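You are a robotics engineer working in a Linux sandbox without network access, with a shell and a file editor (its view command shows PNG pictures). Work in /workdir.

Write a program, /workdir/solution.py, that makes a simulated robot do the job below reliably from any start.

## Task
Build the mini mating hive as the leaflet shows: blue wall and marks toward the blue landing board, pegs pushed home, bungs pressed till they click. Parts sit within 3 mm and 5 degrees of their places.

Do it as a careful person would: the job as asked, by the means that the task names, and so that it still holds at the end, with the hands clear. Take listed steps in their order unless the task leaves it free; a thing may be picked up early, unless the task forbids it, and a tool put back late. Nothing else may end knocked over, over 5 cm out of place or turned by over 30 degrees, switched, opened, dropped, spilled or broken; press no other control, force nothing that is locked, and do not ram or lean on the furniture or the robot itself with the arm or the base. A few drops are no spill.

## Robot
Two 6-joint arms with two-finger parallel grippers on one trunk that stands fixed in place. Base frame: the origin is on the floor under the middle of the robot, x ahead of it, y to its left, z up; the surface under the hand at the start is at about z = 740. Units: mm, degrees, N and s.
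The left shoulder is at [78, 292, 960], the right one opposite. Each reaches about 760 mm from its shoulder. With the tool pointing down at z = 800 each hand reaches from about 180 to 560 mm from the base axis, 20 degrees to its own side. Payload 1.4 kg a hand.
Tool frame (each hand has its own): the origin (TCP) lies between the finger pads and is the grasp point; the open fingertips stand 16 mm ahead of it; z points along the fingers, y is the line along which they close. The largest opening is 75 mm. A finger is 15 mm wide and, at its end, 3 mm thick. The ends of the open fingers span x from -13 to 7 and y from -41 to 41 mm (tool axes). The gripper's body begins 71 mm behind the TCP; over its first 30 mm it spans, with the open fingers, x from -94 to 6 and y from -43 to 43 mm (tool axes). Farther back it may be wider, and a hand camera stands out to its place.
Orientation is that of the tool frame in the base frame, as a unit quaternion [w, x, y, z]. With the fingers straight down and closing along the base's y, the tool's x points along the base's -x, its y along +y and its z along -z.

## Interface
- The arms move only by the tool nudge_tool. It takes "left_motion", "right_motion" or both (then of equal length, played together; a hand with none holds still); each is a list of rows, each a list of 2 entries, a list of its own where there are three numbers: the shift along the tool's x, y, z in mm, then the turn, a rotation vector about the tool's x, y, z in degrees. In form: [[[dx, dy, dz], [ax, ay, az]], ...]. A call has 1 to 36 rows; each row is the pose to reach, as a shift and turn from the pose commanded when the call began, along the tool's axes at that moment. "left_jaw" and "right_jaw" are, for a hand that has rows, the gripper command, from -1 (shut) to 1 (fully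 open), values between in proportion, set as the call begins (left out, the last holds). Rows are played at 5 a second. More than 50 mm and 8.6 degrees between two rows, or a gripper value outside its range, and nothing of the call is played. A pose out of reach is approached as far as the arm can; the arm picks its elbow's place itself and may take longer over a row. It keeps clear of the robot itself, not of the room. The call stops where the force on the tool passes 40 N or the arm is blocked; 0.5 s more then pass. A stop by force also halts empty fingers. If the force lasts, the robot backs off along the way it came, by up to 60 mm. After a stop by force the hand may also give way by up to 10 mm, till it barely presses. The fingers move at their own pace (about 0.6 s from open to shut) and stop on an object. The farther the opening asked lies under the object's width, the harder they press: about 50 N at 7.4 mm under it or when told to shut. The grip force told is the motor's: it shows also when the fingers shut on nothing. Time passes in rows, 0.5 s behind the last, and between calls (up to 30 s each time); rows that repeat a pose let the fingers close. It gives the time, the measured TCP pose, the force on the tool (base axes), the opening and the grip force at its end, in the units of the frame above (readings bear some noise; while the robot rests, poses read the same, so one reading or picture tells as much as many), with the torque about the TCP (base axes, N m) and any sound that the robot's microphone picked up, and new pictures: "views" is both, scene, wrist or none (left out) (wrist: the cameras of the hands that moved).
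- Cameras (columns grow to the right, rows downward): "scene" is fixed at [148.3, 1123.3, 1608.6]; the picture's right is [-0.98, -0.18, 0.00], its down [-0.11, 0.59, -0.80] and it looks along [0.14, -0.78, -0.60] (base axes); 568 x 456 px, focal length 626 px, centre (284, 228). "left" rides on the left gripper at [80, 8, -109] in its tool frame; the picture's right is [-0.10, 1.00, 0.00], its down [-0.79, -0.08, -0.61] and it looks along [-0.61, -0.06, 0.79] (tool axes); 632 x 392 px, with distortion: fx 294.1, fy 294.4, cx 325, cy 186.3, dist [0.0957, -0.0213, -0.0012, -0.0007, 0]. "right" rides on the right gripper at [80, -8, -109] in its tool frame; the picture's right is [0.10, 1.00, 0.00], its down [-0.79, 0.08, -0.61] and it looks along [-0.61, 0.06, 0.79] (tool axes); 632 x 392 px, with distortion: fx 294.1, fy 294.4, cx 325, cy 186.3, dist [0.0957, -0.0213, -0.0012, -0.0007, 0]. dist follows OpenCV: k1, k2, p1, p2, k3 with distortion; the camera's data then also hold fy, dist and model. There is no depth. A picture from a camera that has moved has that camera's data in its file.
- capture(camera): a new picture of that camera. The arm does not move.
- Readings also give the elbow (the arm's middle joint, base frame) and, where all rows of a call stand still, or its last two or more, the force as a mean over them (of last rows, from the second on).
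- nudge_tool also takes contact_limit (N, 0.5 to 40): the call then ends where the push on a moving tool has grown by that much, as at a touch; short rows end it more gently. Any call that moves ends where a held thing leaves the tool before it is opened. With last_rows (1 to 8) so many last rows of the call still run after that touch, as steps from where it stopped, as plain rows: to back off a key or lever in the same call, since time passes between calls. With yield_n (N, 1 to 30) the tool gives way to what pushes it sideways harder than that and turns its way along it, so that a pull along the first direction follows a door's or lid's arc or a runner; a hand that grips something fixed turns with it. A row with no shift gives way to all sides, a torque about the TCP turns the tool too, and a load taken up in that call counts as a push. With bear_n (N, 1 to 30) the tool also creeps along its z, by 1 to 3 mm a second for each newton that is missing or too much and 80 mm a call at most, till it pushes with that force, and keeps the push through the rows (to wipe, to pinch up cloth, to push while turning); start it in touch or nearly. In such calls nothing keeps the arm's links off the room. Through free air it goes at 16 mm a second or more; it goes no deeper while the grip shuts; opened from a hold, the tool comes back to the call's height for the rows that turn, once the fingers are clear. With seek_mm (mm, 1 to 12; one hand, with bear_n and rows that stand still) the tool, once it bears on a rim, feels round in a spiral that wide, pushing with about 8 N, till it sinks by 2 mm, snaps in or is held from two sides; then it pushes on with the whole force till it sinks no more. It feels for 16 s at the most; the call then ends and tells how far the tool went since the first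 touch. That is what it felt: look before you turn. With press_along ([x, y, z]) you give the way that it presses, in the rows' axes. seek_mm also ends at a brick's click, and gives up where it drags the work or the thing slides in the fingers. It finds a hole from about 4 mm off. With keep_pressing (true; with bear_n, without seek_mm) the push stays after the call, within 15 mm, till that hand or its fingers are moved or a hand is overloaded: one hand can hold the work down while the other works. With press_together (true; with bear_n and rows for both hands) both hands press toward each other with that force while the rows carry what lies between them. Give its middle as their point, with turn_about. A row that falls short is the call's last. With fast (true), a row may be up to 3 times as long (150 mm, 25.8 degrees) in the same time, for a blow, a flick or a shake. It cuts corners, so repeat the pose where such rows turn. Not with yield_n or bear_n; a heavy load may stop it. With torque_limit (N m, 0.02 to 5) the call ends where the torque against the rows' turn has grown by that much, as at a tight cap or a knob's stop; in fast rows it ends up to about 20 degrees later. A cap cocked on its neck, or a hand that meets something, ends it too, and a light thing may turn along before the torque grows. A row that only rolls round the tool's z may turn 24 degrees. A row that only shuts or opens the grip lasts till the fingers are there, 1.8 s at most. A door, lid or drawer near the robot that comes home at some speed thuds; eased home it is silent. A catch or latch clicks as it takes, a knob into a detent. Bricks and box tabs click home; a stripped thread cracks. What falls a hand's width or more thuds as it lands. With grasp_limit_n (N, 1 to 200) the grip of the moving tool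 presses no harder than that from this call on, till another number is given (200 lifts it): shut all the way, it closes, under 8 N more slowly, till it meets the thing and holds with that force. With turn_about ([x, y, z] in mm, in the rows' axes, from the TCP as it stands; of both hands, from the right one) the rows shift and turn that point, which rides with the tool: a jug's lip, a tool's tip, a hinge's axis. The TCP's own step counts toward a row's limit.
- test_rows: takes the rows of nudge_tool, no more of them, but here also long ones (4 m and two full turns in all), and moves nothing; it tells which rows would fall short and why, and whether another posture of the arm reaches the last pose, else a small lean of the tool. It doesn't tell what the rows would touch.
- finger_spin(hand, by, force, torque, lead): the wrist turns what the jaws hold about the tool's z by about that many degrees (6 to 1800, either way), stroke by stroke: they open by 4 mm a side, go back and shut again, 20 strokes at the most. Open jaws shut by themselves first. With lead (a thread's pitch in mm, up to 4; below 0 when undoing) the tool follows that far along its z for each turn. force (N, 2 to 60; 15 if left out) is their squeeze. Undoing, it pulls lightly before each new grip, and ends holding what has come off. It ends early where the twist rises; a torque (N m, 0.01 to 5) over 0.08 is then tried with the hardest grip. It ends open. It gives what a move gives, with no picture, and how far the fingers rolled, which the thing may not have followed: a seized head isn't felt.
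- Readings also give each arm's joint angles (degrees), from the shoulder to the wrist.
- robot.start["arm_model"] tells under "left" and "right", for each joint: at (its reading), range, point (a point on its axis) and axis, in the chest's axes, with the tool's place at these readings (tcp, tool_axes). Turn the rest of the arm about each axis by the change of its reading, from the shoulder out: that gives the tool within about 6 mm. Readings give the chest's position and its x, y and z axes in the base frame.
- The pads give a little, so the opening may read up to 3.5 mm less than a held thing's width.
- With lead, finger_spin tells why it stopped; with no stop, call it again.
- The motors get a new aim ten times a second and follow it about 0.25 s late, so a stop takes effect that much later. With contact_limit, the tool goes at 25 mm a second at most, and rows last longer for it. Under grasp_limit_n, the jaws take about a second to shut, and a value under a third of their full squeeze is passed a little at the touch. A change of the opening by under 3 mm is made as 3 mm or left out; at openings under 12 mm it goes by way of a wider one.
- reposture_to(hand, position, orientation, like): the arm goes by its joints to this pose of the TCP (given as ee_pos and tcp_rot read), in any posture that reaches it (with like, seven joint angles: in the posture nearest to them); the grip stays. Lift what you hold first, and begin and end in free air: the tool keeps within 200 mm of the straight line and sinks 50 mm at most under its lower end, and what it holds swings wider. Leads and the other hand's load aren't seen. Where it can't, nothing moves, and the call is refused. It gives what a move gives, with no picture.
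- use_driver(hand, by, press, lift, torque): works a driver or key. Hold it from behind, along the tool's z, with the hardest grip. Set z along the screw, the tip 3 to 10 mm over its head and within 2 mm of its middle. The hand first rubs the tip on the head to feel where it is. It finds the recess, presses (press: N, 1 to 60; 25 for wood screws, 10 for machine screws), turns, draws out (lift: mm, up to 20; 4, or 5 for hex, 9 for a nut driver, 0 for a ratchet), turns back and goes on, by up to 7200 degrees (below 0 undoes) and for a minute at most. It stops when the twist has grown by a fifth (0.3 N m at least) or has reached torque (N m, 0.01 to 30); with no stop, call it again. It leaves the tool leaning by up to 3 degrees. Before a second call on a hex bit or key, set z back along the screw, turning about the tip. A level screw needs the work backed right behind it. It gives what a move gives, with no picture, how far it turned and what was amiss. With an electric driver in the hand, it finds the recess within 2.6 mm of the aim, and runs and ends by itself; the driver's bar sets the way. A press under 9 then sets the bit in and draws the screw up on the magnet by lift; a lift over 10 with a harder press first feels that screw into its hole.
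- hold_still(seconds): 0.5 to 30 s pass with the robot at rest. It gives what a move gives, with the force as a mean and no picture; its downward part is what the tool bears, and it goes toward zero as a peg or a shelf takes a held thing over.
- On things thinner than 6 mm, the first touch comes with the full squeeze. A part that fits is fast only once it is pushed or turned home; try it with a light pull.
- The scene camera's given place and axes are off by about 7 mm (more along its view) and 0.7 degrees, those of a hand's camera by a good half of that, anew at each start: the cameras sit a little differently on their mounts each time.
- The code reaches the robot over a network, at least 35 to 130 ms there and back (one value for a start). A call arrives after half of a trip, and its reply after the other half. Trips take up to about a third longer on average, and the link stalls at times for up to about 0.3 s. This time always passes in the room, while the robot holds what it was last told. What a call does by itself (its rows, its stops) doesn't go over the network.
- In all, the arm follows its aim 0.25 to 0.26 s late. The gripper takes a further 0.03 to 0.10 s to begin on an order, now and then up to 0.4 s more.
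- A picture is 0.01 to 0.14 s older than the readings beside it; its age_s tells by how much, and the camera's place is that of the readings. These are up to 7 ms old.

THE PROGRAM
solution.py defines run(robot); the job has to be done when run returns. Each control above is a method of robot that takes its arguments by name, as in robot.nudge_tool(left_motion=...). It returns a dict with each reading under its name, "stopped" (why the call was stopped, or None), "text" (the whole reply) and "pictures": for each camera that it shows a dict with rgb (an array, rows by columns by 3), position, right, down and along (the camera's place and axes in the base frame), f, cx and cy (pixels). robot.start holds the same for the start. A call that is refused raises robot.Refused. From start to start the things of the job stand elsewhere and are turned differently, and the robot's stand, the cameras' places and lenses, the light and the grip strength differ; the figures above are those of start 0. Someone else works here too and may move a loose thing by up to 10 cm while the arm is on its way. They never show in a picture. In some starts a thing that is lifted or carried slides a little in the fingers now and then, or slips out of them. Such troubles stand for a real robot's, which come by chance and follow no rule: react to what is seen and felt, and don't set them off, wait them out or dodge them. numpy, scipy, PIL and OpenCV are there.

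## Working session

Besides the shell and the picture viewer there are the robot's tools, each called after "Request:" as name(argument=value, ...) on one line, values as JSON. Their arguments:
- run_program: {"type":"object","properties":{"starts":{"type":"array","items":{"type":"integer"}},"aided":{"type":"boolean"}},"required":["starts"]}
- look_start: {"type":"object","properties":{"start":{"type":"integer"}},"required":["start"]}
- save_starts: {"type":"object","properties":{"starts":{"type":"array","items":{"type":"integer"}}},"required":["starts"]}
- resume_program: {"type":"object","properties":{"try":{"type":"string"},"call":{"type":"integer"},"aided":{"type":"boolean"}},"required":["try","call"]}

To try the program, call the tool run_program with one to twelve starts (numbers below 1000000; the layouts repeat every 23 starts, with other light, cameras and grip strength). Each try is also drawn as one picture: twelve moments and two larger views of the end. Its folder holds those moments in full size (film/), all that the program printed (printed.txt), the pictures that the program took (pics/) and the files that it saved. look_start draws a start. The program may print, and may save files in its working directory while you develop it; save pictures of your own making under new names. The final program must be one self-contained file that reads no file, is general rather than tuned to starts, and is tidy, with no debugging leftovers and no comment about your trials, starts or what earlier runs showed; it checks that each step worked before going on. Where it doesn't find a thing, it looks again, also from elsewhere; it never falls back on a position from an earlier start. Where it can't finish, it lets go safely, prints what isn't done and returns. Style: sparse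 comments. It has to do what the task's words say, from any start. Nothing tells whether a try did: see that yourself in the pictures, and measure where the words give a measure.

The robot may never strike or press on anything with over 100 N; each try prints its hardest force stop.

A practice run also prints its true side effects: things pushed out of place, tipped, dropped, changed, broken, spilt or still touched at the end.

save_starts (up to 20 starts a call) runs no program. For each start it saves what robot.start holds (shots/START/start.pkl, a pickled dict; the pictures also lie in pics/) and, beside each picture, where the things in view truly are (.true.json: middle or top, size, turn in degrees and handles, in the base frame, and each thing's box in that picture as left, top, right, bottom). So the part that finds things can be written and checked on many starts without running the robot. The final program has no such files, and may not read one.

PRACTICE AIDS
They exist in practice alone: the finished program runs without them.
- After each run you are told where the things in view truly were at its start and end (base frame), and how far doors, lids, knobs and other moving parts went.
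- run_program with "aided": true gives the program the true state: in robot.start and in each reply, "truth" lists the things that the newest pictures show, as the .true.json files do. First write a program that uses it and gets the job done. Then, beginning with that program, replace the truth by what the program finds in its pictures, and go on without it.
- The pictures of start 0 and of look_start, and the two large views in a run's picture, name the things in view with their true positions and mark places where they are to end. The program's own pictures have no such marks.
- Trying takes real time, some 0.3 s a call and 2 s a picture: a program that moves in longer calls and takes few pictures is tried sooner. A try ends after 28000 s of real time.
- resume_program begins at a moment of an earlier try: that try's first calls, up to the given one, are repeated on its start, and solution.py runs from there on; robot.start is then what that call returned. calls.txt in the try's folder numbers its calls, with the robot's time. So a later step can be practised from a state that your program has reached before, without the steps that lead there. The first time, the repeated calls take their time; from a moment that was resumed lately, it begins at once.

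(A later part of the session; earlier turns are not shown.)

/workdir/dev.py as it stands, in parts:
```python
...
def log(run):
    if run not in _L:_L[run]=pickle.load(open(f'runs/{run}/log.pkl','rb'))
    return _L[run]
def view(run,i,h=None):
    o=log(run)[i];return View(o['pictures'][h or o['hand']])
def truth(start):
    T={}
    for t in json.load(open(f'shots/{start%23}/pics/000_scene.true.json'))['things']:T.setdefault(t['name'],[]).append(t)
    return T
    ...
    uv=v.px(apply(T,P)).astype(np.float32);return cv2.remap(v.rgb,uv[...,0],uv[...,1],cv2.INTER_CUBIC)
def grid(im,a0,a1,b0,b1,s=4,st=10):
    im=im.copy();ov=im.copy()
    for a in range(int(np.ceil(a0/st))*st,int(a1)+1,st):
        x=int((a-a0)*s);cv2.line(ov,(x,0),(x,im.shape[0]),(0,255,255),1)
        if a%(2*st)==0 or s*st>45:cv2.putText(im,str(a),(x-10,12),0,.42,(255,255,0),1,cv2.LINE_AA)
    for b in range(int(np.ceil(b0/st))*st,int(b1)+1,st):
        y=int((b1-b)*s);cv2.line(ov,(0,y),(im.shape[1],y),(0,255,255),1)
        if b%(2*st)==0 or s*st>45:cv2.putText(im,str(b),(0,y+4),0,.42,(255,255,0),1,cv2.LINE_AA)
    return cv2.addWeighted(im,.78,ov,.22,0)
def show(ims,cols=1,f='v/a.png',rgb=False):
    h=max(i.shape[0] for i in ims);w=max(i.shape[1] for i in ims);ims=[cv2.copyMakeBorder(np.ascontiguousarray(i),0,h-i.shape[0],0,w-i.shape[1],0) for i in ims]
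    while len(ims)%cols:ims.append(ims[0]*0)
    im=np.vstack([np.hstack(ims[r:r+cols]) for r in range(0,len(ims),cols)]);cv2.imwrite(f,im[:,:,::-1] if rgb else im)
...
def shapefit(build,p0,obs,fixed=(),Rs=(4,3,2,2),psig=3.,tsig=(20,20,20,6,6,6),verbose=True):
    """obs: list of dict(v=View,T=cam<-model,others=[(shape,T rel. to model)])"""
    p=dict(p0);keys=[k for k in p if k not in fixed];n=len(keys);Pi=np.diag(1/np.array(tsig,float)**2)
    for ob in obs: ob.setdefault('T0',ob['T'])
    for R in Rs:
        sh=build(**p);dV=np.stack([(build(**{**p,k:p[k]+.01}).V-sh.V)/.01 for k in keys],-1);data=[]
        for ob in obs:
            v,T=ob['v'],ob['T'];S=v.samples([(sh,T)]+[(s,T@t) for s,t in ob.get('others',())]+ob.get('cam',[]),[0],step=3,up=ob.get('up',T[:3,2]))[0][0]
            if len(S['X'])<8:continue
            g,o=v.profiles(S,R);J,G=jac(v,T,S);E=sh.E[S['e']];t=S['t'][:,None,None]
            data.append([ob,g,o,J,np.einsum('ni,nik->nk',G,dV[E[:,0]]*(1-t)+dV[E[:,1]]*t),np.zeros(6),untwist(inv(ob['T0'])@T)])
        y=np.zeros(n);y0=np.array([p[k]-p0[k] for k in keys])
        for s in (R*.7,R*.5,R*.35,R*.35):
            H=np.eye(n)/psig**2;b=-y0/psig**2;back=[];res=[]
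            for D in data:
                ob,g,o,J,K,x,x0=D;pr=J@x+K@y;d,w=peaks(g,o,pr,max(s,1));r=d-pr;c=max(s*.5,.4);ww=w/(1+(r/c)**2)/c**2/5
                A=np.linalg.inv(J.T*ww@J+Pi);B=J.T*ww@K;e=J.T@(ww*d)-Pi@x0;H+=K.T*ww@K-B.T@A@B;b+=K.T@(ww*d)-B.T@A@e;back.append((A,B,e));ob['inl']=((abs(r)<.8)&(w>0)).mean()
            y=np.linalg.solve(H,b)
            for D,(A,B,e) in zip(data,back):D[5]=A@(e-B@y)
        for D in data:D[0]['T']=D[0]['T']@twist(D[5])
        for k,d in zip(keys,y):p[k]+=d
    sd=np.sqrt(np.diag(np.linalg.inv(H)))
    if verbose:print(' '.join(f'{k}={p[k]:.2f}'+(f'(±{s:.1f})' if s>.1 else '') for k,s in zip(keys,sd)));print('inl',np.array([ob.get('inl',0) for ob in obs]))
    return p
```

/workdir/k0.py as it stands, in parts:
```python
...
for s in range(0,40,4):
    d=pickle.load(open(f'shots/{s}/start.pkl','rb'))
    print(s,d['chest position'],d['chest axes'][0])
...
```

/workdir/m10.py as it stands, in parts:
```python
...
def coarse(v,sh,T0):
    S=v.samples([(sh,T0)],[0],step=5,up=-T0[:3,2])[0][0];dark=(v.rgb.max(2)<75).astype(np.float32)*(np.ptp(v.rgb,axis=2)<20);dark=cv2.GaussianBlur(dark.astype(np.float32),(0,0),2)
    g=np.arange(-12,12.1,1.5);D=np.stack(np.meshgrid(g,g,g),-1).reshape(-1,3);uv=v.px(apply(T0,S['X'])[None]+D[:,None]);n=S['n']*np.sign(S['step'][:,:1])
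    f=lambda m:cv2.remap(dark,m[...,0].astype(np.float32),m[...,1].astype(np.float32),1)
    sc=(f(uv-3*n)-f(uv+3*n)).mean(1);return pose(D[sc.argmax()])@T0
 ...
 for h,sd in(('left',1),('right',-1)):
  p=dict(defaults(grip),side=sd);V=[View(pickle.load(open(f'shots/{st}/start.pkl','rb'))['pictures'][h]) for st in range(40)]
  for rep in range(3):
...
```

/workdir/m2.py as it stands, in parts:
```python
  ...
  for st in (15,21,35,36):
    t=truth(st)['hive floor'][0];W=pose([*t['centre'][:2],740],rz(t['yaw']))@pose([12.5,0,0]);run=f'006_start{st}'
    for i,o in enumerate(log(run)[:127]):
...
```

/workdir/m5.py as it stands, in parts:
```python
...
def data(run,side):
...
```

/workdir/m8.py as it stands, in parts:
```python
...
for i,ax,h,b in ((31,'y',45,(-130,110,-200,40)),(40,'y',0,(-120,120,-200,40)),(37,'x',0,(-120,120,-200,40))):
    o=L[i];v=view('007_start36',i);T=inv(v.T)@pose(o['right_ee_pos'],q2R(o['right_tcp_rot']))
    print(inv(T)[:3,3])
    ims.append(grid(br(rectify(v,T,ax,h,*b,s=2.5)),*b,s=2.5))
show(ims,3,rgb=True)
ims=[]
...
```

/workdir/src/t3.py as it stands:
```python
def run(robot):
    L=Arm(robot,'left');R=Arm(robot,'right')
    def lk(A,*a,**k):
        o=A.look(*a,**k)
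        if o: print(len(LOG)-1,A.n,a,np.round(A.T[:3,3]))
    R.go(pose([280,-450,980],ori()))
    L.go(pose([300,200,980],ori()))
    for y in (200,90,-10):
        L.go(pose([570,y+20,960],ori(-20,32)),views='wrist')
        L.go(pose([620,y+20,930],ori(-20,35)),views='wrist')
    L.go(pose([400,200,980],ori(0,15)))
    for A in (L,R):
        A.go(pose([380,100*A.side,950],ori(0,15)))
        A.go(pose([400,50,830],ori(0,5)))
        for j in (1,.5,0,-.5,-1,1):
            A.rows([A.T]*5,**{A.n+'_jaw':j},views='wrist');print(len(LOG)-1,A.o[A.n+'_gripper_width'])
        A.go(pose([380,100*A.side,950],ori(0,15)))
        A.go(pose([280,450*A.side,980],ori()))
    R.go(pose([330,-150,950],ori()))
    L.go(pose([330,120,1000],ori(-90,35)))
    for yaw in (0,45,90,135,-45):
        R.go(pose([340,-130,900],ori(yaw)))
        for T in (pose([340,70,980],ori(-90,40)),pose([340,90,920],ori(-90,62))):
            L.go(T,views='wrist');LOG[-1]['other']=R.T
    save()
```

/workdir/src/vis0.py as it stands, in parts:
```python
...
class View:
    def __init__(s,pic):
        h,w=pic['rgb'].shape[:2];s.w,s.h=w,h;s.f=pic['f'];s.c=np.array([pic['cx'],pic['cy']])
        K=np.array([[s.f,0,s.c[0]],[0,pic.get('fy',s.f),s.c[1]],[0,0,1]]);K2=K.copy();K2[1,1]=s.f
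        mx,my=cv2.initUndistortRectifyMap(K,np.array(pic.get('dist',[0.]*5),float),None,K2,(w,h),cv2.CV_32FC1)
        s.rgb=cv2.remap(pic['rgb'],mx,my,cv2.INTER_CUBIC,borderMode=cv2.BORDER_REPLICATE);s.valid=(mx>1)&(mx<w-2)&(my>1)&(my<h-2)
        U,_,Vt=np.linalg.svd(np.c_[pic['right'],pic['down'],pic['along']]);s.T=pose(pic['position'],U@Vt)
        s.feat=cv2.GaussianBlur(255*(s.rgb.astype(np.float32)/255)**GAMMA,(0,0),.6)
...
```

View /workdir/v/a.png

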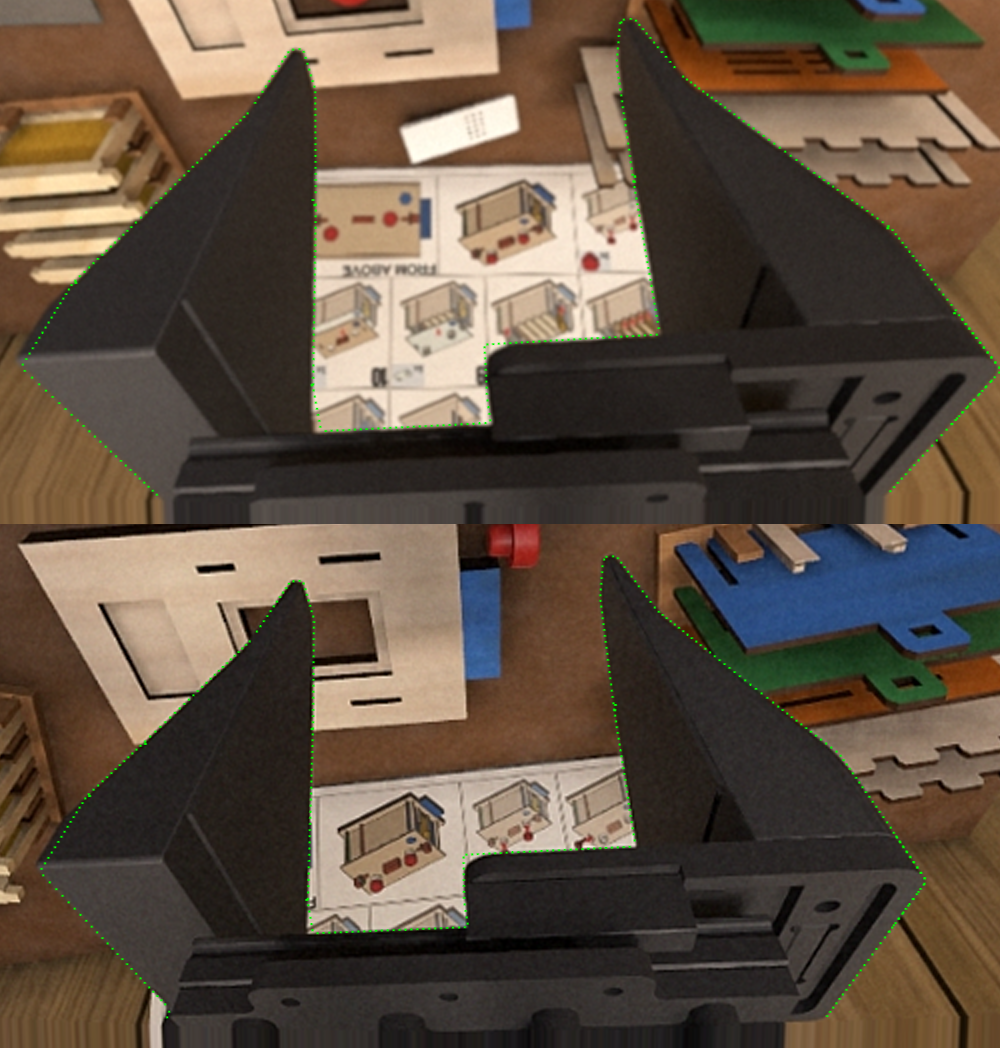

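```bash
cd /workdir
cat > src/a_geom.py <<'E'
"""Builds the mini mating hive with two arms and their hand cameras."""
import itertools

import cv2
import numpy as np
from scipy.spatial.transform import Rotation

cv2.setNumThreads(1)

# ---------------------------------------------------------------- geometry (mm, degrees)

RAD = np.pi / 180
TABLE_Z = 740.
UP = np.array([0., 0., 1.])
norm = np.linalg.norm


def unit(v):
    return np.asarray(v, float) / (norm(v) + 1e-12)


def skew(v):
    return np.array([[0, -v[2], v[1]], [v[2], 0, -v[0]], [-v[1], v[0], 0]])


def rot(v):
    return cv2.Rodrigues(np.array(v, float) * RAD)[0]


def rotvec(R):
    return Rotation.from_matrix(R).as_rotvec(degrees=True)


def rx(a):
    return rot([a, 0, 0])


def ry(a):
    return rot([0, a, 0])


def rz(a):
    return rot([0, 0, a])


def pose(p=(0, 0, 0), R=None):
    T = np.eye(4)
    T[:3, 3] = p
    if R is not None:
        T[:3, :3] = R
    return T


def inv(T):
    out = np.zeros_like(T)
    out[..., :3, :3] = np.swapaxes(T[..., :3, :3], -1, -2)
    out[..., :3, 3] = -(out[..., :3, :3] @ T[..., :3, 3:])[..., 0]
    out[..., 3, 3] = 1
    return out


def apply(T, points):
    return np.asarray(points) @ T[:3, :3].T + T[:3, 3]


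def twist(x):
    return pose(x[:3], rot(x[3:]))


def untwist(T):
    return np.r_[T[:3, 3], rotvec(T[:3, :3])]


def adjoint(T):
    A = np.zeros((6, 6))
    A[:3, :3] = A[3:, 3:] = T[:3, :3]
    A[:3, 3:] = skew(T[:3, 3]) @ T[:3, :3] * RAD
    return A


def gap(A, B):
    d = untwist(inv(A) @ B)
    return norm(d[:3]), norm(d[3:])


def blend(A, B, share):
    return A @ twist(untwist(inv(A) @ B) * share)


def heading(v):
    return np.arctan2(v[1], v[0]) / RAD


def quaternion_matrix(q):
    return Rotation.from_quat([q[1], q[2], q[3], q[0]]).as_matrix()


# ---------------------------------------------------------------- kinematics (side: left 1, right -1)

DOWN = np.diag([-1., 1., -1.])
Q_MIN = np.array([-148., -88, 2, -88, 2, -118])
Q_MAX = np.array([173., 118, 175, 88, 178, 118])
UPPER_ARM, FOREARM, FOREARM_ANGLE = 264., np.hypot(245, 60), heading([245, 60])
JOINT_AXES = [2, 1, 1, 1, 0, 2]
TOOL = pose([-44, 0, -166.3], DOWN)


def joint_signs(side):
    return np.array([-side, 1, 1, 1, side, side])


def links(side, q):
    """Frames of the six links and the tool, for one posture or an array of them."""
    angles = (np.asarray(q, float) - [0, 0, 90, 90, 90, 0]) * joint_signs(side) * RAD
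    shifts = [(60, 300 * side, 960), (20, 0, 0), (0, 0, UPPER_ARM), (245, 0, 60), (0, 0, -74), (0, 0, 0)]
    frames, T = [], np.eye(4)
    for j, (axis, shift) in enumerate(zip(JOINT_AXES, shifts)):
        step = np.empty(angles.shape[:-1] + (4, 4))
        step[...] = pose(shift)
        a, b = (axis + 1) % 3, (axis + 2) % 3
        step[..., a, a] = step[..., b, b] = np.cos(angles[..., j])
        step[..., b, a] = np.sin(angles[..., j])
        step[..., a, b] = -step[..., b, a]
        T = T @ step
        frames.append(T)
    return frames + [T @ TOOL]


def forward(side, q):
    return links(side, q)[-1]


def inverse(side, T):
    """Joint angles for one tool pose or an array of them; NaN where the arm is too short."""
    R = T[..., :3, :3]
    wrist = T[..., :3, 3] - 166.3 * R[..., 2] - 44 * R[..., 0] - [60, 300 * side, 960]
    turn = np.arctan2(wrist[..., 1], wrist[..., 0])
    c, s = np.cos(turn)[..., None], np.sin(turn)[..., None]
    M = R @ DOWN
    ahead, across = c * M[..., 0, :] + s * M[..., 1, :], c * M[..., 1, :] - s * M[..., 0, :]
    roll = -np.arcsin(np.clip(across[..., 2], -1, 1))
    pitch = np.arctan2(ahead[..., 2], M[..., 2, 2])
    spin = np.arctan2(across[..., 0], across[..., 1])
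    x = np.hypot(wrist[..., 0], wrist[..., 1]) - 20 + 74 * np.sin(pitch)
    z = wrist[..., 2] + 74 * np.cos(pitch)
    with np.errstate(invalid="ignore"):
        bend = np.arccos((x * x + z * z - UPPER_ARM ** 2 - FOREARM ** 2) / (2 * UPPER_ARM * FOREARM))
    shoulder = (np.arctan2(x, z) - np.arctan2(FOREARM * np.sin(bend), UPPER_ARM + FOREARM * np.cos(bend))) / RAD
    elbow = bend / RAD + FOREARM_ANGLE
    return np.stack([-side * turn / RAD, shoulder, elbow, pitch / RAD + 180 - shoulder - elbow,
                     90 + side * roll / RAD, side * spin / RAD], -1)


def joint_twists(side, q):
    """World twist for one degree of each joint, as columns."""
    frames = np.array(links(side, q)[:6])
    axes = frames[range(6), :3, JOINT_AXES] * joint_signs(side)[:, None]
    return np.vstack([np.cross(frames[:, :3, 3], axes).T * RAD, axes.T])


def camera_mount(side):
    right, along = unit([-.0972 * side, .9953, 0]), np.array([-.6096, -.0595 * side, .7905])
    along = unit(along - right * (right @ along))
    return pose([80.1, 8.1 * side, -108.7], np.c_[right, np.cross(along, right), along])

E
cat > src/b_shape.py <<'E'

# ---------------------------------------------------------------- shapes

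AXIS_ORDER = {"z": [0, 1, 2], "y": [0, 2, 1], "x": [2, 0, 1]}


def rect(x0, x1, y0, y1):
    return [(x0, y0), (x1, y0), (x1, y1), (x0, y1)]


def ring(x, y, radius, n=20, start=0):
    return [(x + radius * np.cos(a), y + radius * np.sin(a)) for a in (start + np.arange(n) * 360 / n) * RAD]


def mirrored(half):
    return half + [(-a, b) for a, b in half[::-1]]


class Shape:
    """Coloured faces for the cameras and a few blocks for collision tests."""

    def __init__(self, outline_only=False):
        self.vertices, self.faces, self.edges, self.blocks = [], [], [], []
        self.outline_only = outline_only

    def add_loop(self, points, height, axis):
        first = len(self.vertices)
        self.vertices += [np.array([a, b, height], float)[AXIS_ORDER[axis]] for a, b in points]
        return list(range(first, len(self.vertices)))

    def add_face(self, loops, normal, colour, lift=0.):
        self.faces.append((loops, normal, colour, lift))
        return len(self.faces) - 1

    def prism(self, axis, h0, h1, outline, cap, side=None, holes=(), top=None):
        order, lower, upper = AXIS_ORDER[axis], [], []
        bottom_face, top_face = self.add_face(lower, -UP[order], cap), self.add_face(upper, UP[order], cap)
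        for k, points in enumerate([outline, *holes]):
            a, b = self.add_loop(points, h0, axis), self.add_loop(top if top and not k else points, h1, axis)
            lower.append(a)
            upper.append(b)
            P, V, walls = np.array(points, float), self.vertices, []
            outward = np.sign(np.sum(P[:, 0] * np.roll(P[:, 1], -1) - P[:, 1] * np.roll(P[:, 0], -1))) * (-1 if k else 1)
            for i in range(len(P)):
                j = (i + 1) % len(P)
                normal = unit(skew(V[a[j]] - V[a[i]]) @ (V[b[i]] - V[a[i]]))
                normal *= outward * np.sign(normal @ np.array([P[j, 1] - P[i, 1], P[i, 0] - P[j, 0], 0])[order])
                walls.append(self.add_face([[a[i], a[j], b[j], b[i]]], normal, side or cap))
                self.edges += [(a[i], a[j], bottom_face, walls[i]), (b[i], b[j], top_face, walls[i])]
            self.edges += [(a[i], b[i], walls[i - 1], walls[i]) for i in range(len(P))]
        return self

    def block(self, x0, x1, y0, y1, z0, z1):
        self.blocks.append([(x0 + x1) / 2, (y0 + y1) / 2, (z0 + z1) / 2, abs(x1 - x0) / 2, abs(y1 - y0) / 2, abs(z1 - z0) / 2])
        return self

    def box(self, x0, x1, y0, y1, z0, z1, cap, side=None):
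        return self.prism("z", z0, z1, rect(x0, x1, y0, y1), cap, side).block(x0, x1, y0, y1, z0, z1)

    def mark(self, axis, height, sign, points, colour):
        loop = self.add_loop(points, height, axis)
        face = self.add_face([loop], sign * UP[AXIS_ORDER[axis]], colour, .2)
        self.edges += [(loop[i - 1], loop[i], face, face) for i in range(len(loop))]
        return self

    def done(self):
        self.vertices, self.edges, self.blocks = np.array(self.vertices), np.array(self.edges), np.array(self.blocks)
        self.normals, self.colours, self.lifts = (np.array([f[k] for f in self.faces], float) for k in (1, 2, 3))
        self.anchors = self.vertices[[f[0][0][0] for f in self.faces]]
        self.corners = np.concatenate([f[0][0] for f in self.faces])
        self.first_corners = np.cumsum([0] + [len(f[0][0]) for f in self.faces[:-1]])
        a, b = self.edges[:, 2], self.edges[:, 3]
        self.rounded = ((self.normals[a] * self.normals[b]).sum(1) > .9) & (a != b)
        self.centre = (self.vertices.min(0) + self.vertices.max(0)) / 2
        self.radius = norm(self.vertices - self.centre, axis=1).max()
        return self


TABLE, DARK = (128, 82, 55), (45, 43, 44)
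# z, back x, inner y, outer y
FINGER = [(16, -5.8, 0, 3.1), (-8.3, -24, 0, 6.8), (-37.2, -50.9, 2, 18.6), (-48.8, -80, 2.5, 23.5), (-62.4, -88, 2.5, 23.6)]


def gripper_shape(side, opening):
    shape, half = Shape(outline_only=True), opening / 2
    for sign in (1, -1):
        cuts = [rect(6.5, back, sign * (half + inner), sign * (half + outer)) for _, back, inner, outer in FINGER]
        for k in range(len(FINGER) - 1):
            shape.prism("z", FINGER[k + 1][0], FINGER[k][0], cuts[k + 1], DARK, top=cuts[k])
    shape.box(-6.5, 6.5, side * (half - 35.1), side * (half + 23.6), -69.7, -62.9, DARK)
    shape.box(-60, 6.5, side * (half + 2.5), side * (half + 23.6), -69.7, -62.4, DARK)
    return shape.box(-85, -3, -38.6, 38.6, -100, -68.5, DARK).done()

E
cat > src/d_view.py <<'E'

# ---------------------------------------------------------------- pictures

def features(rgb):
    total = rgb.sum(-1, keepdims=True)
    return np.concatenate([2.2 * np.sqrt(total / 765 + .01), -3 * np.diff(rgb, axis=-1) / (total + 45)], -1).astype(np.float32)


def sample(image, uv):
    uv = np.asarray(uv, np.float32)
    return cv2.remap(image, uv[..., 0], uv[..., 1], cv2.INTER_LINEAR, borderMode=cv2.BORDER_REPLICATE)


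class Edges:
    """Points along the visible edges of a shape, with the colours expected on their two sides."""

    def __init__(self, **columns):
        self.__dict__.update(columns)

    def only(self, keep):
        return Edges(**{name: column[keep] for name, column in self.__dict__.items()})

    def __len__(self):
        return len(self.points)


class View:
    """An undistorted picture. Shapes are given to it as (shape, pose in the camera's frame)."""

    def __init__(self, picture):
        self.h, self.w = picture["rgb"].shape[:2]
        self.f, self.c = picture["f"], np.array([picture["cx"], picture["cy"]])
        lens = np.array([[self.f, 0, self.c[0]], [0, picture.get("fy", self.f), self.c[1]], [0, 0, 1]])
        ideal = np.array([[self.f, 0, self.c[0]], [0, self.f, self.c[1]], [0, 0, 1]])
        distortion = np.array(picture.get("dist", np.zeros(5)), float)
        mx, my = cv2.initUndistortRectifyMap(lens, distortion, None, ideal, (self.w, self.h), cv2.CV_32FC1)
        self.rgb = cv2.remap(picture["rgb"], mx, my, cv2.INTER_CUBIC, borderMode=cv2.BORDER_REPLICATE)
        self.valid = (mx > 1) & (mx < self.w - 2) & (my > 1) & (my < self.h - 2)
        self.light = cv2.GaussianBlur(cv2.LUT(self.rgb, (255 * np.linspace(0, 1, 256) ** 2.2).astype(np.float32)), (0, 0), .6)
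        U, _, V = np.linalg.svd(np.c_[picture["right"], picture["down"], picture["along"]])
        self.camera = pose(picture["position"], U @ V)

    def pixels(self, P):
        return P[..., :2] / np.maximum(P[..., 2:], 1) * self.f + self.c

    def rays(self, uv):
        uv = np.asarray(uv, float)
        return np.concatenate([(uv - self.c) / self.f, np.ones(uv.shape[:-1] + (1,))], -1)

    def may_show(self, shape, T):
        x, y, z = apply(T, shape.centre)
        return abs(x) < 1.1 * z + 1.5 * shape.radius and abs(y) < .7 * z + 1.25 * shape.radius

    def render(self, items):
        """Inverse depth and face number of each pixel."""
        depth, face = np.zeros((self.h, self.w), np.float32), np.full((self.h, self.w), -1, np.int32)
        xs = ((np.arange(self.w) - self.c[0]) / self.f).astype(np.float32)
        ys = ((np.arange(self.h) - self.c[1]) / self.f).astype(np.float32)[:, None]
        first = 0
        for shape, T in items:
            P, N = apply(T, shape.vertices), shape.normals @ T[:3, :3].T
            offset = (N * apply(T, shape.anchors)).sum(1) + shape.lifts
            fixed = np.round(np.clip(self.pixels(P), -9000, 9000) * 16).astype(np.int32)
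            low = np.maximum(np.minimum.reduceat(fixed[shape.corners], shape.first_corners) // 16, 0)
            high = np.minimum(np.maximum.reduceat(fixed[shape.corners], shape.first_corners) // 16 + 2, (self.w, self.h))
            nearest = np.minimum.reduceat(P[shape.corners, 2], shape.first_corners)
            for k in np.flatnonzero((offset < -.3) & (high > low).all(1) & (nearest > 5)).tolist():
                (x0, y0), (x1, y1) = low[k].tolist(), high[k].tolist()
                mask = np.zeros((y1 - y0, x1 - x0), np.uint8)
                cv2.fillPoly(mask, [fixed[loop] for loop in shape.faces[k][0]], 1, shift=4, offset=(-16 * x0, -16 * y0))
                a, b, c = (N[k] / offset[k]).tolist()
                plane = np.minimum(a * xs[x0:x1] + (b * ys[y0:y1] + c), 1 / (float(nearest[k]) - .5))
                mask = mask.view(bool) & (plane > depth[y0:y1, x0:x1])
                np.copyto(depth[y0:y1, x0:x1], plane, where=mask)
                np.copyto(face[y0:y1, x0:x1], first + k, where=mask)
            first += len(shape.faces)
        return depth, face

    def edges(self, items, wanted, up, spacing=4.):
        _, face = self.render(items)
        normals = np.vstack([s.normals @ T[:3, :3].T for s, T in items] + [up])
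        offsets = (normals * np.vstack([apply(T, s.anchors) for s, T in items] + [-1e6 * up])).sum(1)
        colours = np.vstack([s.colours for s, _ in items] + [TABLE])
        looks = features(colours * (.74 + .26 * normals @ up)[:, None])
        first, found = np.cumsum([0] + [len(s.faces) for s, _ in items]), []
        for k in wanted:
            shape, T = items[k]
            P, E = apply(T, shape.vertices), shape.edges
            front = offsets[first[k]:first[k + 1]] < 0
            shown = np.where(shape.rounded, front[E[:, 2]] ^ front[E[:, 3]], front[E[:, 2]] | front[E[:, 3]])
            index = np.flatnonzero(shown & (P[E[:, :2], 2] > 12).all(1))
            along = self.pixels(P[E[index, 1]]) - self.pixels(P[E[index, 0]])
            length = norm(along, axis=1) + 1e-9
            count = np.where(length > 1.5, np.clip(np.round(length / spacing), 1, 200), 0).astype(int)
            j = np.repeat(np.arange(len(index)), count)
            share = (np.arange(len(j)) - np.repeat(np.cumsum(count) - count, count) + .5) / count[j]
            points = shape.vertices[E[index[j], 0]] * (1 - share[:, None]) + shape.vertices[E[index[j], 1]] * share[:, None]
            e = Edges(points=points, uv=self.pixels(apply(T, points)), index=index[j], share=share,
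                      normal=(along / length[:, None])[j, ::-1] * [1, -1])
            e = e.only(((e.uv > 4) & (e.uv < (self.w - 5, self.h - 5))).all(1))
            Q, clear, own, beside = apply(T, e.points), np.ones(len(e), bool), np.zeros(len(e), bool), []
            for step in (-1.7, 1.7):
                x, y = np.round(e.uv + step * e.normal).astype(int).T
                i = face[y, x]
                adjacent = (i[:, None] == first[k] + E[e.index, 2:]).any(1)
                height = (normals[i] * Q).sum(1) - offsets[i]
                own |= adjacent | ((abs(height) < 1.5) & (i >= first[k]) & (i < first[k + 1]))
                clear &= self.valid[y, x] & (adjacent | (height > -.6))
                beside.append(i)
            a, b = beside
            e.before, e.after, e.alike = looks[a], looks[b], (colours[a] == colours[b]).all(1)
            e.inside = np.stack([(i >= first[k]) & (i < first[k + 1]) for i in beside], 1)
            flat = ((normals[a] * normals[b]).sum(1) > .9) | shape.outline_only
            found.append(e.only(clear & own & ~(e.alike & flat)))
        return found

    def scan(self, e, reach):
        """Across each edge point: offsets, how well the colour step there fits, and where steps peak."""
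        offsets = np.arange(-reach - 1.5, reach + 1.6, .5)
        line = e.uv[:, None] + offsets[None, :, None] * e.normal[:, None]
        light = sum(sample(self.light, line + s * (e.normal[:, None, ::-1] * [1, -1])) for s in (-1.2, 0, 1.2)) / 3
        slope = norm(light[:, 4:] - light[:, :-4], axis=2)
        look = features(255 * (light / 255) ** (1 / 2.2))
        step, expected = (look[:, 4:] - look[:, :-4])[:, 1:-1], e.after - e.before
        size = norm(expected, axis=1, keepdims=True)
        fit = np.where(e.alike[:, None] | (size < .25), .6 * norm(step, axis=2),
                       np.maximum((step * (expected / (size + 1e-6))[:, None]).sum(2), 0))
        a, b, c = slope[:, :-2], slope[:, 1:-1], slope[:, 2:]
        peak = (b >= a) & (b > c) & (fit > .05)
        return offsets[3:-3] + .25 * np.clip((a - c) / np.minimum(a - 2 * b + c, -1e-6), -1, 1), peak * fit / (fit + .25)

    def jacobian(self, e, T):
        """Pixel motion across the edges for a twist of the shape in its own frame."""
        Q = apply(T, e.points)
        G = np.c_[e.normal, -(e.normal * Q[:, :2]).sum(1) / Q[:, 2]] * (self.f / Q[:, 2:]) @ T[:3, :3]
        return np.c_[G, np.cross(e.points, G) * RAD]


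def nearest_steps(scan, expected, spread):
    places, strength = scan
    score = strength * np.exp(-.5 * ((places - expected[:, None]) / np.reshape(spread, (-1, 1))) ** 2)
    rows, best = np.arange(len(places)), score.argmax(1)
    return places[rows, best], np.where(score[rows, best] > .01, strength[rows, best], 0)

E
cat > src/e_world.py <<'E'

# ---------------------------------------------------------------- what is known: a Kalman filter over arms and parts

class Body:
    """A part. Its pose is kept relative to a parent: the room (None), a hand or another part."""

    def __init__(self, world, name, shape, T, spread, parent=None):
        self.world, self.name, self.shape, self.parent = world, name, shape, parent
        self.local = T if parent is None else inv(parent.T) @ T
        self.slot = world.allot(6)
        self.loosen(spread)
        world.bodies.append(self)

    @property
    def T(self):
        return self.local if self.parent is None else self.parent.T @ self.local

    def jacobian(self):
        J = np.zeros((6, len(self.world.P))) if self.parent is None else self.parent.jacobian()
        J[:, self.slot] += adjoint(self.T)
        return J

    def loosen(self, spread, axes=None):
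        """Adds uncertainty along the given axes (the room's by default), about the body's origin."""
        A = np.kron(np.eye(2), self.T[:3, :3].T @ (np.eye(3) if axes is None else axes))
        self.world.P[self.slot, self.slot] += A @ np.diag(np.square(spread)) @ A.T

    def attach(self, parent):
        T, J, P = self.T, self.jacobian(), self.world.P
        F = np.eye(len(P))
        F[self.slot] = adjoint(inv(T)) @ (J if parent is None else J - parent.jacobian())
        self.world.P = F @ P @ F.T
        self.parent, self.local = parent, T if parent is None else inv(parent.T) @ T

    def reset(self, T, spread, parent=None):
        self.parent, self.local = parent, T if parent is None else inv(parent.T) @ T
        self.world.P[self.slot] = self.world.P[:, self.slot] = 0
        self.loosen(spread)


class ArmModel:
    """Where a hand and its camera truly are, given the motor readings."""
    OFFSET, BASE, PLAY, MOUNT, DRIFT = (slice(k, k + 6) for k in range(0, 30, 6))
    DRIFT_SPREAD = np.array([.07, .06, .06, .1, .1, .12])

    def __init__(self, world, name):
        self.world, self.name, self.side = world, name, 1 if name == "left" else -1
        self.slot, self.origin = world.allot(30), pose([60, 300 * self.side, 960])
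        self.errors = np.r_[np.zeros(6), 0, 0, -2, 0, -.6, 0, -.15, -.04, -.03, -.08, -.1, -.14, np.zeros(12)]
        spread = np.r_[.8, .9, 1.2, 3.5, 2, 2.5, 5, 5, 4, .5, .5, .2, [.05] * 6, 2.5, 2.5, 4.5, .3, .3, .3, self.DRIFT_SPREAD]
        usual, mix = np.array([15., 20, 85, 75, 90, 15]), np.eye(30)
        mix[6:9, :6] = -(adjoint(pose(-forward(self.side, usual)[:3, 3])) @ joint_twists(self.side, usual))[:3]
        world.P[self.slot, self.slot] = mix @ np.diag(spread ** 2) @ mix.T
        self.q, self.play, self.opening, self.cached = None, np.zeros(6), 75., None

    def read(self, reply):
        q = np.delete(reply[self.name + "_joint angles"], 2)
        T = pose(reply[self.name + "_ee_pos"], quaternion_matrix(reply[self.name + "_tcp_rot"]))
        J = adjoint(inv(T)) @ joint_twists(self.side, q)
        weight = 1 / np.square([.12, .12, .12, .06, .06, .06])
        q = q + np.linalg.solve(J.T * weight @ J + np.eye(6) / .04 ** 2, J.T @ (weight * untwist(inv(forward(self.side, q)) @ T)))
        if self.q is not None:
            moved = np.where(abs(q - self.q) > .04, q - self.q, 0)
            self.play = np.clip(self.play + moved / .15, -1, 1)
            kept = np.exp(-abs(moved) / 30 - .1 * moved.any())
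            drift = np.arange(len(self.world.P))[self.slot][self.DRIFT]
            self.errors[self.DRIFT] *= kept
            self.world.P[drift] *= kept[:, None]
            self.world.P[:, drift] *= kept
            self.world.P[drift, drift] += (1 - kept ** 2) * self.DRIFT_SPREAD ** 2
        self.q, self.opening, self.cached = q, reply[self.name + "_gripper_width"], None

    def true_angles(self, q, play):
        e, pitch, roll = self.errors, (q[..., 1:4].sum(-1) - 180) * RAD, (q[..., 4] - 90) * RAD
        q = q + e[self.OFFSET] + e[self.PLAY] * play + e[self.DRIFT]
        q[..., 3] -= np.sin(pitch) * (.35 + .25 * np.cos(roll))
        q[..., 4] -= np.sin(roll) * np.cos(pitch) * .28
        return q

    def base(self):
        return self.origin @ twist(self.errors[self.BASE]) @ inv(self.origin)

    def tool_at(self, q, play=0):
        return self.base() @ forward(self.side, self.true_angles(q, play))

    def angles_for(self, T, play=0):
        """Motor angles that truly bring the tool to T."""
        goal = inverse(self.side, inv(self.base()) @ T)
        q = goal - self.errors[self.OFFSET]
        return q + goal - self.true_angles(q, play)

    @property
    def T(self):
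        if self.cached is None:
            self.cached = self.tool_at(self.q, self.play)
        return self.cached

    def mount(self):
        return camera_mount(self.side) @ twist(self.errors[self.MOUNT])

    def camera(self):
        return self.T @ self.mount()

    def jacobian(self, of_camera=False):
        J, own = np.zeros((6, len(self.world.P))), np.zeros((6, 30))
        own[:, self.OFFSET] = own[:, self.DRIFT] = adjoint(self.base()) @ joint_twists(self.side, self.true_angles(self.q, self.play))
        own[:, self.PLAY] = own[:, self.OFFSET] * self.play
        own[:, self.BASE] = adjoint(self.origin)
        if of_camera:
            own[:, self.MOUNT] = adjoint(self.camera())
        J[:, self.slot] = own
        return J

    @property
    def shape(self):
        return gripper_shape(self.side, self.opening)


class World:
    SLACK = np.square([.1, .1, .1, .05, .05, .05])

    def __init__(self):
        self.P, self.bodies, self.arms = np.zeros((0, 0)), [], []

    def allot(self, size):
        self.P = np.pad(self.P, (0, size))
        return slice(len(self.P) - size, len(self.P))

    def state(self):
        return [a.errors.copy() for a in self.arms], [b.local for b in self.bodies]

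    def set_state(self, state, change):
        for arm, errors in zip(self.arms, state[0]):
            arm.errors, arm.cached = errors + change[arm.slot], None
        for body, local in zip(self.bodies, state[1]):
            body.local = local @ twist(change[body.slot])

    def constrain(self, A, values, spread):
        """Takes in that A @ (change of state) should be these values."""
        PA = self.P @ A.T
        gain = PA @ np.linalg.inv(A @ PA + np.diag(np.square(spread)))
        self.set_state(self.state(), gain @ values)
        self.P = self.P - gain @ PA.T

    def in_view(self, arm, view):
        eye = inv(arm.camera())
        return [thing for thing in self.arms + self.bodies if view.may_show(thing.shape, eye @ thing.T)]

    def observe(self, arm, view, wanted=None, least=.45):
        """Fits the filter to the edges in a picture. Returns (share of edges found, their number) for each thing."""
        things, start = self.in_view(arm, view), self.state()
        shapes = [thing.shape for thing in things]
        wanted = [t for t in things if (t in self.bodies if wanted is None else t in wanted)]
        result, used = {}, list(wanted)
        while used:
            scores, change, shrink = self.fit_edges(arm, view, things, shapes, used, start)
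            result.update(scores)
            wrong = [t for t in used if scores[t][0] < least and scores[t][1] >= 8]
            if not wrong:
                self.P = self.P - shrink
                self.P = (self.P + self.P.T) / 2
                break
            used = [t for t in used if t not in wrong]
            self.set_state(start, 0 * change)
        return result

    def fit_edges(self, arm, view, things, shapes, used, start):
        n, change, slack = 6 * len(used), np.zeros(len(self.P)), np.zeros(6 * len(used))
        belief, limit = None, 30.
        while True:
            eye, J = inv(arm.camera()), arm.jacobian(of_camera=True)
            A = np.vstack([adjoint(inv(t.T)) @ (t.jacobian() - J) for t in used])
            prior = A @ self.P @ A.T + np.diag(np.tile(self.SLACK, len(used)))
            belief = prior if belief is None else belief
            items = [(shape, eye @ t.T) for shape, t in zip(shapes, things)]
            order, matches, widest = [things.index(t) for t in used], [], 0
            for k, e in enumerate(view.edges(items, order, eye[:3, 2], 6. if limit > 8 else 4.)):
                part = slice(6 * k, 6 * k + 6)
                if len(e) >= 8:
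                    j = view.jacobian(e, items[order[k]][1])
                    spread = np.clip(1.5 * np.sqrt(((j @ belief[part, part]) * j).sum(1)), 1.2, limit / 2)
                    widest = max(widest, np.median(spread))
                    matches.append((used[k], part, j, spread, view.scan(e, np.ceil(2 * np.percentile(spread, 80)))))
            here = A @ change
            y, scores = here + slack, {t: (0., 0) for t in used}
            for narrowing in (1., .7, .5, .35):
                H, b = np.zeros((n, n)), np.zeros(n)
                for thing, part, j, spread, scan in matches:
                    expected = j @ (y - here)[part]
                    place, strength = nearest_steps(scan, expected, np.maximum(spread * narrowing, 1))
                    scale = np.maximum(spread * narrowing * .6, .45)
                    weight = strength / (scale ** 2 + (place - expected) ** 2) / 4
                    H[part, part], b[part] = j.T * weight @ j, j.T @ (weight * (place + j @ here[part]))
                    scores[thing] = (np.mean((abs(place - expected) < .9) & (strength > 0)), len(j))
                solver = np.linalg.inv(np.eye(n) + H @ prior)
                y = prior @ solver @ b
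            change = self.P @ A.T @ solver @ b
            slack = y - A @ change
            self.set_state(start, change)
            if widest < 1.6 and np.abs(y - here).max() < 1.5 or limit < 2.5:
                return scores, change, self.P @ A.T @ solver @ H @ A @ self.P
            belief, limit = 9 * prior @ solver + .1 * belief, min(limit, 2 * widest + 2) * .6

    def find_fingers(self, arm, view):
        """Corrects the camera's place on the hand from the outline of the fingers."""
        T, grid = inv(arm.mount()), np.arange(-13.5, 14, 1.5)
        e = view.edges([(arm.shape, T)], [0], -T[:3, 2], 6.)[0]
        dark = cv2.GaussianBlur(((view.rgb.max(2) < 80) & (np.ptp(view.rgb, axis=2) < 20)).astype(np.float32), (0, 0), 2)
        shifts = np.array(list(itertools.product(grid, repeat=3)))
        uv, outward = view.pixels(apply(T, e.points) + shifts[:, None]), 3 * e.normal * np.where(e.inside[:, :1], 1, -1)
        best = shifts[(sample(dark, uv - outward) - sample(dark, uv + outward)).mean(1).argmax()]
        A = np.eye(len(self.P))[arm.slot][arm.MOUNT][:3]
        self.constrain(A, -best, [1.2, 1.2, 1.5])
        return self.observe(arm, view, [arm])[arm][0]

E
cat > dev2.py <<'E'
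import sys,pickle,json,inspect,time,os
os.environ['OPENBLAS_NUM_THREADS']='1'
for f in ('a_geom','b_shape','c_parts','d_view','e_world'):exec(compile(open(f'src/{f}.py').read(),f,'exec'))
np.set_printoptions(precision=2,suppress=True,linewidth=200)
_L={}
def log(run):
    if run not in _L:_L[run]=pickle.load(open(f'runs/{run}/log.pkl','rb'))
    return _L[run]
def start(s): return pickle.load(open(f'shots/{s}/start.pkl','rb'))
def truth(start):
    T={}
    for t in json.load(open(f'shots/{start%23}/pics/000_scene.true.json'))['things']:T.setdefault(t['name'],[]).append(t)
    return T
def defaults(f): return {k:v.default for k,v in inspect.signature(f).parameters.items()}
def overlay(v,items,scale=2,col=(0,255,0),up=None):
    im=cv2.resize(v.rgb,None,fx=scale,fy=scale,interpolation=cv2.INTER_CUBIC)
    for s in v.edges(items,range(len(items)),v.camera[2,:3],3. if scale<2.5 else 2.):
        for p in s.uv: cv2.circle(im,tuple(np.round(((p+.5)*scale-.5)*16).astype(int)),8,col,-1,cv2.LINE_AA,4)
    return im
def rectify(v,T,axis,h,a0,a1,b0,b1,s=4):
    A,B=np.meshgrid(np.arange(a0*s,a1*s+1)/s,np.arange(b1*s,b0*s-1,-1)/s);P=np.stack([A,B,A*0+h],-1)[...,AXIS_ORDER[axis]]
    uv=v.pixels(apply(T,P)).astype(np.float32);return cv2.remap(v.rgb,uv[...,0],uv[...,1],cv2.INTER_CUBIC)
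def br(im,g=.7): return (255*(im/255)**g).astype(np.uint8)
exec('def grid'+open('dev.py').read().split('def grid')[1].split('PLY=')[0].replace('rgb=False','rgb=True'))
def R4(v,T,axis,h,a0,a1,b0,b1,s=4,st=10): return grid(br(rectify(v,T,axis,h,a0,a1,b0,b1,s)),a0,a1,b0,b1,s,st)
def shapefit(build,obs,fixed=(),Rs=(4,3,2,2),psig=3.,p0=None,verbose=True):
    """obs: dict(v, T=cam<-model, sig=pose prior, cam=[other items], g=group sharing one model pose shift)"""
    p0=dict(p0 or defaults(build));p=dict(p0);keys=[k for k in p if k not in fixed and isinstance(p[k],(int,float))];n=len(keys)
    gs={}
    for ob in obs: ob.setdefault('g',id(ob));gs.setdefault(ob['g'],len(gs));ob['x']=np.zeros(6);ob.setdefault('T0',ob['T'])
    N=n+6*len(gs);Y=np.zeros(N);pr=np.r_[[psig]*n,np.zeros(N-n)]
    for ob in obs:k=n+6*gs[ob['g']];pr[k:k+6]=ob.get('gsig',(3,3,3,2,2,2));ob['k']=k
    for R in Rs:
        sh=build(**p);dV=np.stack([(build(**{**p,k:p[k]+.01}).vertices-sh.vertices)/.01 for k in keys]+[sh.vertices*0],-1)[...,:n];data=[]
        for ob in obs:
            v=ob['v'];k=ob['k'];T=ob['T']=ob['T0']@twist(Y[k:k+6]+ob['x']);e=v.edges([(sh,T)]+ob.get('cam',[]),[0],v.camera[2,:3],3.)[0]
            if len(e)<8:continue
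            J=v.jacobian(e,T);E=sh.edges[e.index];t=e.share[:,None,None];K=np.zeros((len(e),N));K[:,:n]=np.einsum('ni,nik->nk',J[:,:3],dV[E[:,0]]*(1-t)+dV[E[:,1]]*t);K[:,k:k+6]=J
            data.append([ob,v.scan(e,R),J,K,np.zeros(6)])
        y=np.zeros(N)
        for s in (R*.7,R*.5,R*.35,R*.35):
            H=np.diag(1/pr**2);b=-Y/pr**2;back=[]
            for ob,sc,J,K,x in data:
                Pi=np.diag(1/np.square(ob.get('sig',(.5,.5,.5,.15,.15,.15))));ex=J@x+K@y;d,w=nearest_steps(sc,ex,max(s,1));r=d-ex;c=max(s*.5,.4);ww=w/(c*c+r*r)/5
                A=np.linalg.inv(J.T*ww@J+Pi);B=J.T*ww@K;e=J.T@(ww*d)-Pi@ob['x'];H+=K.T*ww@K-B.T@A@B;b+=K.T@(ww*d)-B.T@A@e;back.append((A,B,e));ob['inl']=((abs(r)<.8)&(w>0)).mean()
            y=np.linalg.solve(H,b)
            for D,(A,B,e) in zip(data,back):D[4]=A@(e-B@y)
        for D in data:D[0]['x']=D[0]['x']+D[4]
        Y+=y
        for i,k in enumerate(keys):p[k]=p0[k]+Y[i]
    for ob in obs:ob['T']=ob['T0']@twist(Y[ob['k']:ob['k']+6]+ob['x'])
    sd=np.sqrt(np.diag(np.linalg.inv(H)))
    if verbose:print(' '.join(f'{k}={p[k]:.2f}'+(f'(±{s:.1f})' if s>.15 else '') for k,s in zip(keys,sd)));print('inl',np.percentile([ob['inl'] for ob in obs if 'inl' in ob],[0,25,50,75,100]),len(data))
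    return p
def flat(t,z=740): return pose([*t['centre'][:2],z],rz(t['yaw']))
def replay(run,st,add=None,verbose=False,passes=1):
    """calibrates on the floor; returns world and (index, arm, view, camera pose) for each picture"""
    W=World();W.arms+=[ArmModel(W,'left'),ArmModel(W,'right')];s=start(st);A={a.name:a for a in W.arms}
    for a in W.arms:a.read(s);W.find_fingers(a,View(s['pictures'][a.name]))
    Body(W,'floor',floor_shape(),flat(truth(st)['hive floor'][0])@pose([12.5,0,0]),[.3,.3,.01,.01,.01,.3])
    if add:add(W)
    for p in range(passes):
      out={}
      for i,o in enumerate(log(run)):
        for a in W.arms:a.read(o)
        for h,pic in o['pictures'].items():
            if h=='scene':continue
            v=View(pic);c0=A[h].camera();t=time.time();r=W.observe(A[h],v);v.C=A[h].camera();v.arm=A[h];v.own=[(A[h].shape,inv(A[h].mount()))];v.tools={a.name:a.T for a in W.arms};out[i if h==o.get('hand',h) else (i,h)]=v
            if verbose:print(i,h[0],untwist(inv(c0)@v.C),{b.name:(round(float(x[0]),2),x[1]) for b,x in r.items()},round(time.time()-t,2))
    return W,out
E
cat > src/c_parts.py <<'E'

PLY, BURNT, BLUE = (228, 200, 170), (45, 30, 22), (60, 120, 200)


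def floor_shape():
    slots = [rect(x0, x1, y - 2.8, y + 2.8) for x0, x1 in ((-78.4, -41.6), (8.6, 31.4)) for y in (60, -60)]
    outline, shape = rect(-125, 125, -85, 85), Shape()
    shape.prism("z", 10, 15, outline, PLY, BURNT, slots + [rect(-74.8, 26.8, -35.8, 35.8), rect(58.25, 98.75, -41.75, 41.75)])
    shape.prism("z", 0, 10, outline, PLY, BURNT, slots + [rect(-66, 18, -27, 27)])
    shape.block(-125, -66, -85, 85, 0, 15).block(18, 125, -85, 85, 0, 15).block(-66, 18, 27, 85, 0, 15).block(-66, 18, -85, -27, 0, 15)
    return shape.box(-150, -125, -45, 45, 0, 15, BLUE, BURNT).done()

E
python3 - <<'E'
exec(open('dev2.py').read())
W,V=replay('006_start21',21,verbose=True)
for a in W.arms:print(a.errors)
E
```

```text
Traceback (most recent call last):
  File "<stdin>", line 2, in <module>
  File "<string>", line 59, in replay
  File "e_world", line 214, in find_fingers
  File "e_world", line 151, in observe
  File "e_world", line 147, in in_view
  File "e_world", line 95, in T
  File "e_world", line 84, in tool_at
  File "e_world", line 74, in true_angles
TypeError: 'NoneType' object is not subscriptable
```

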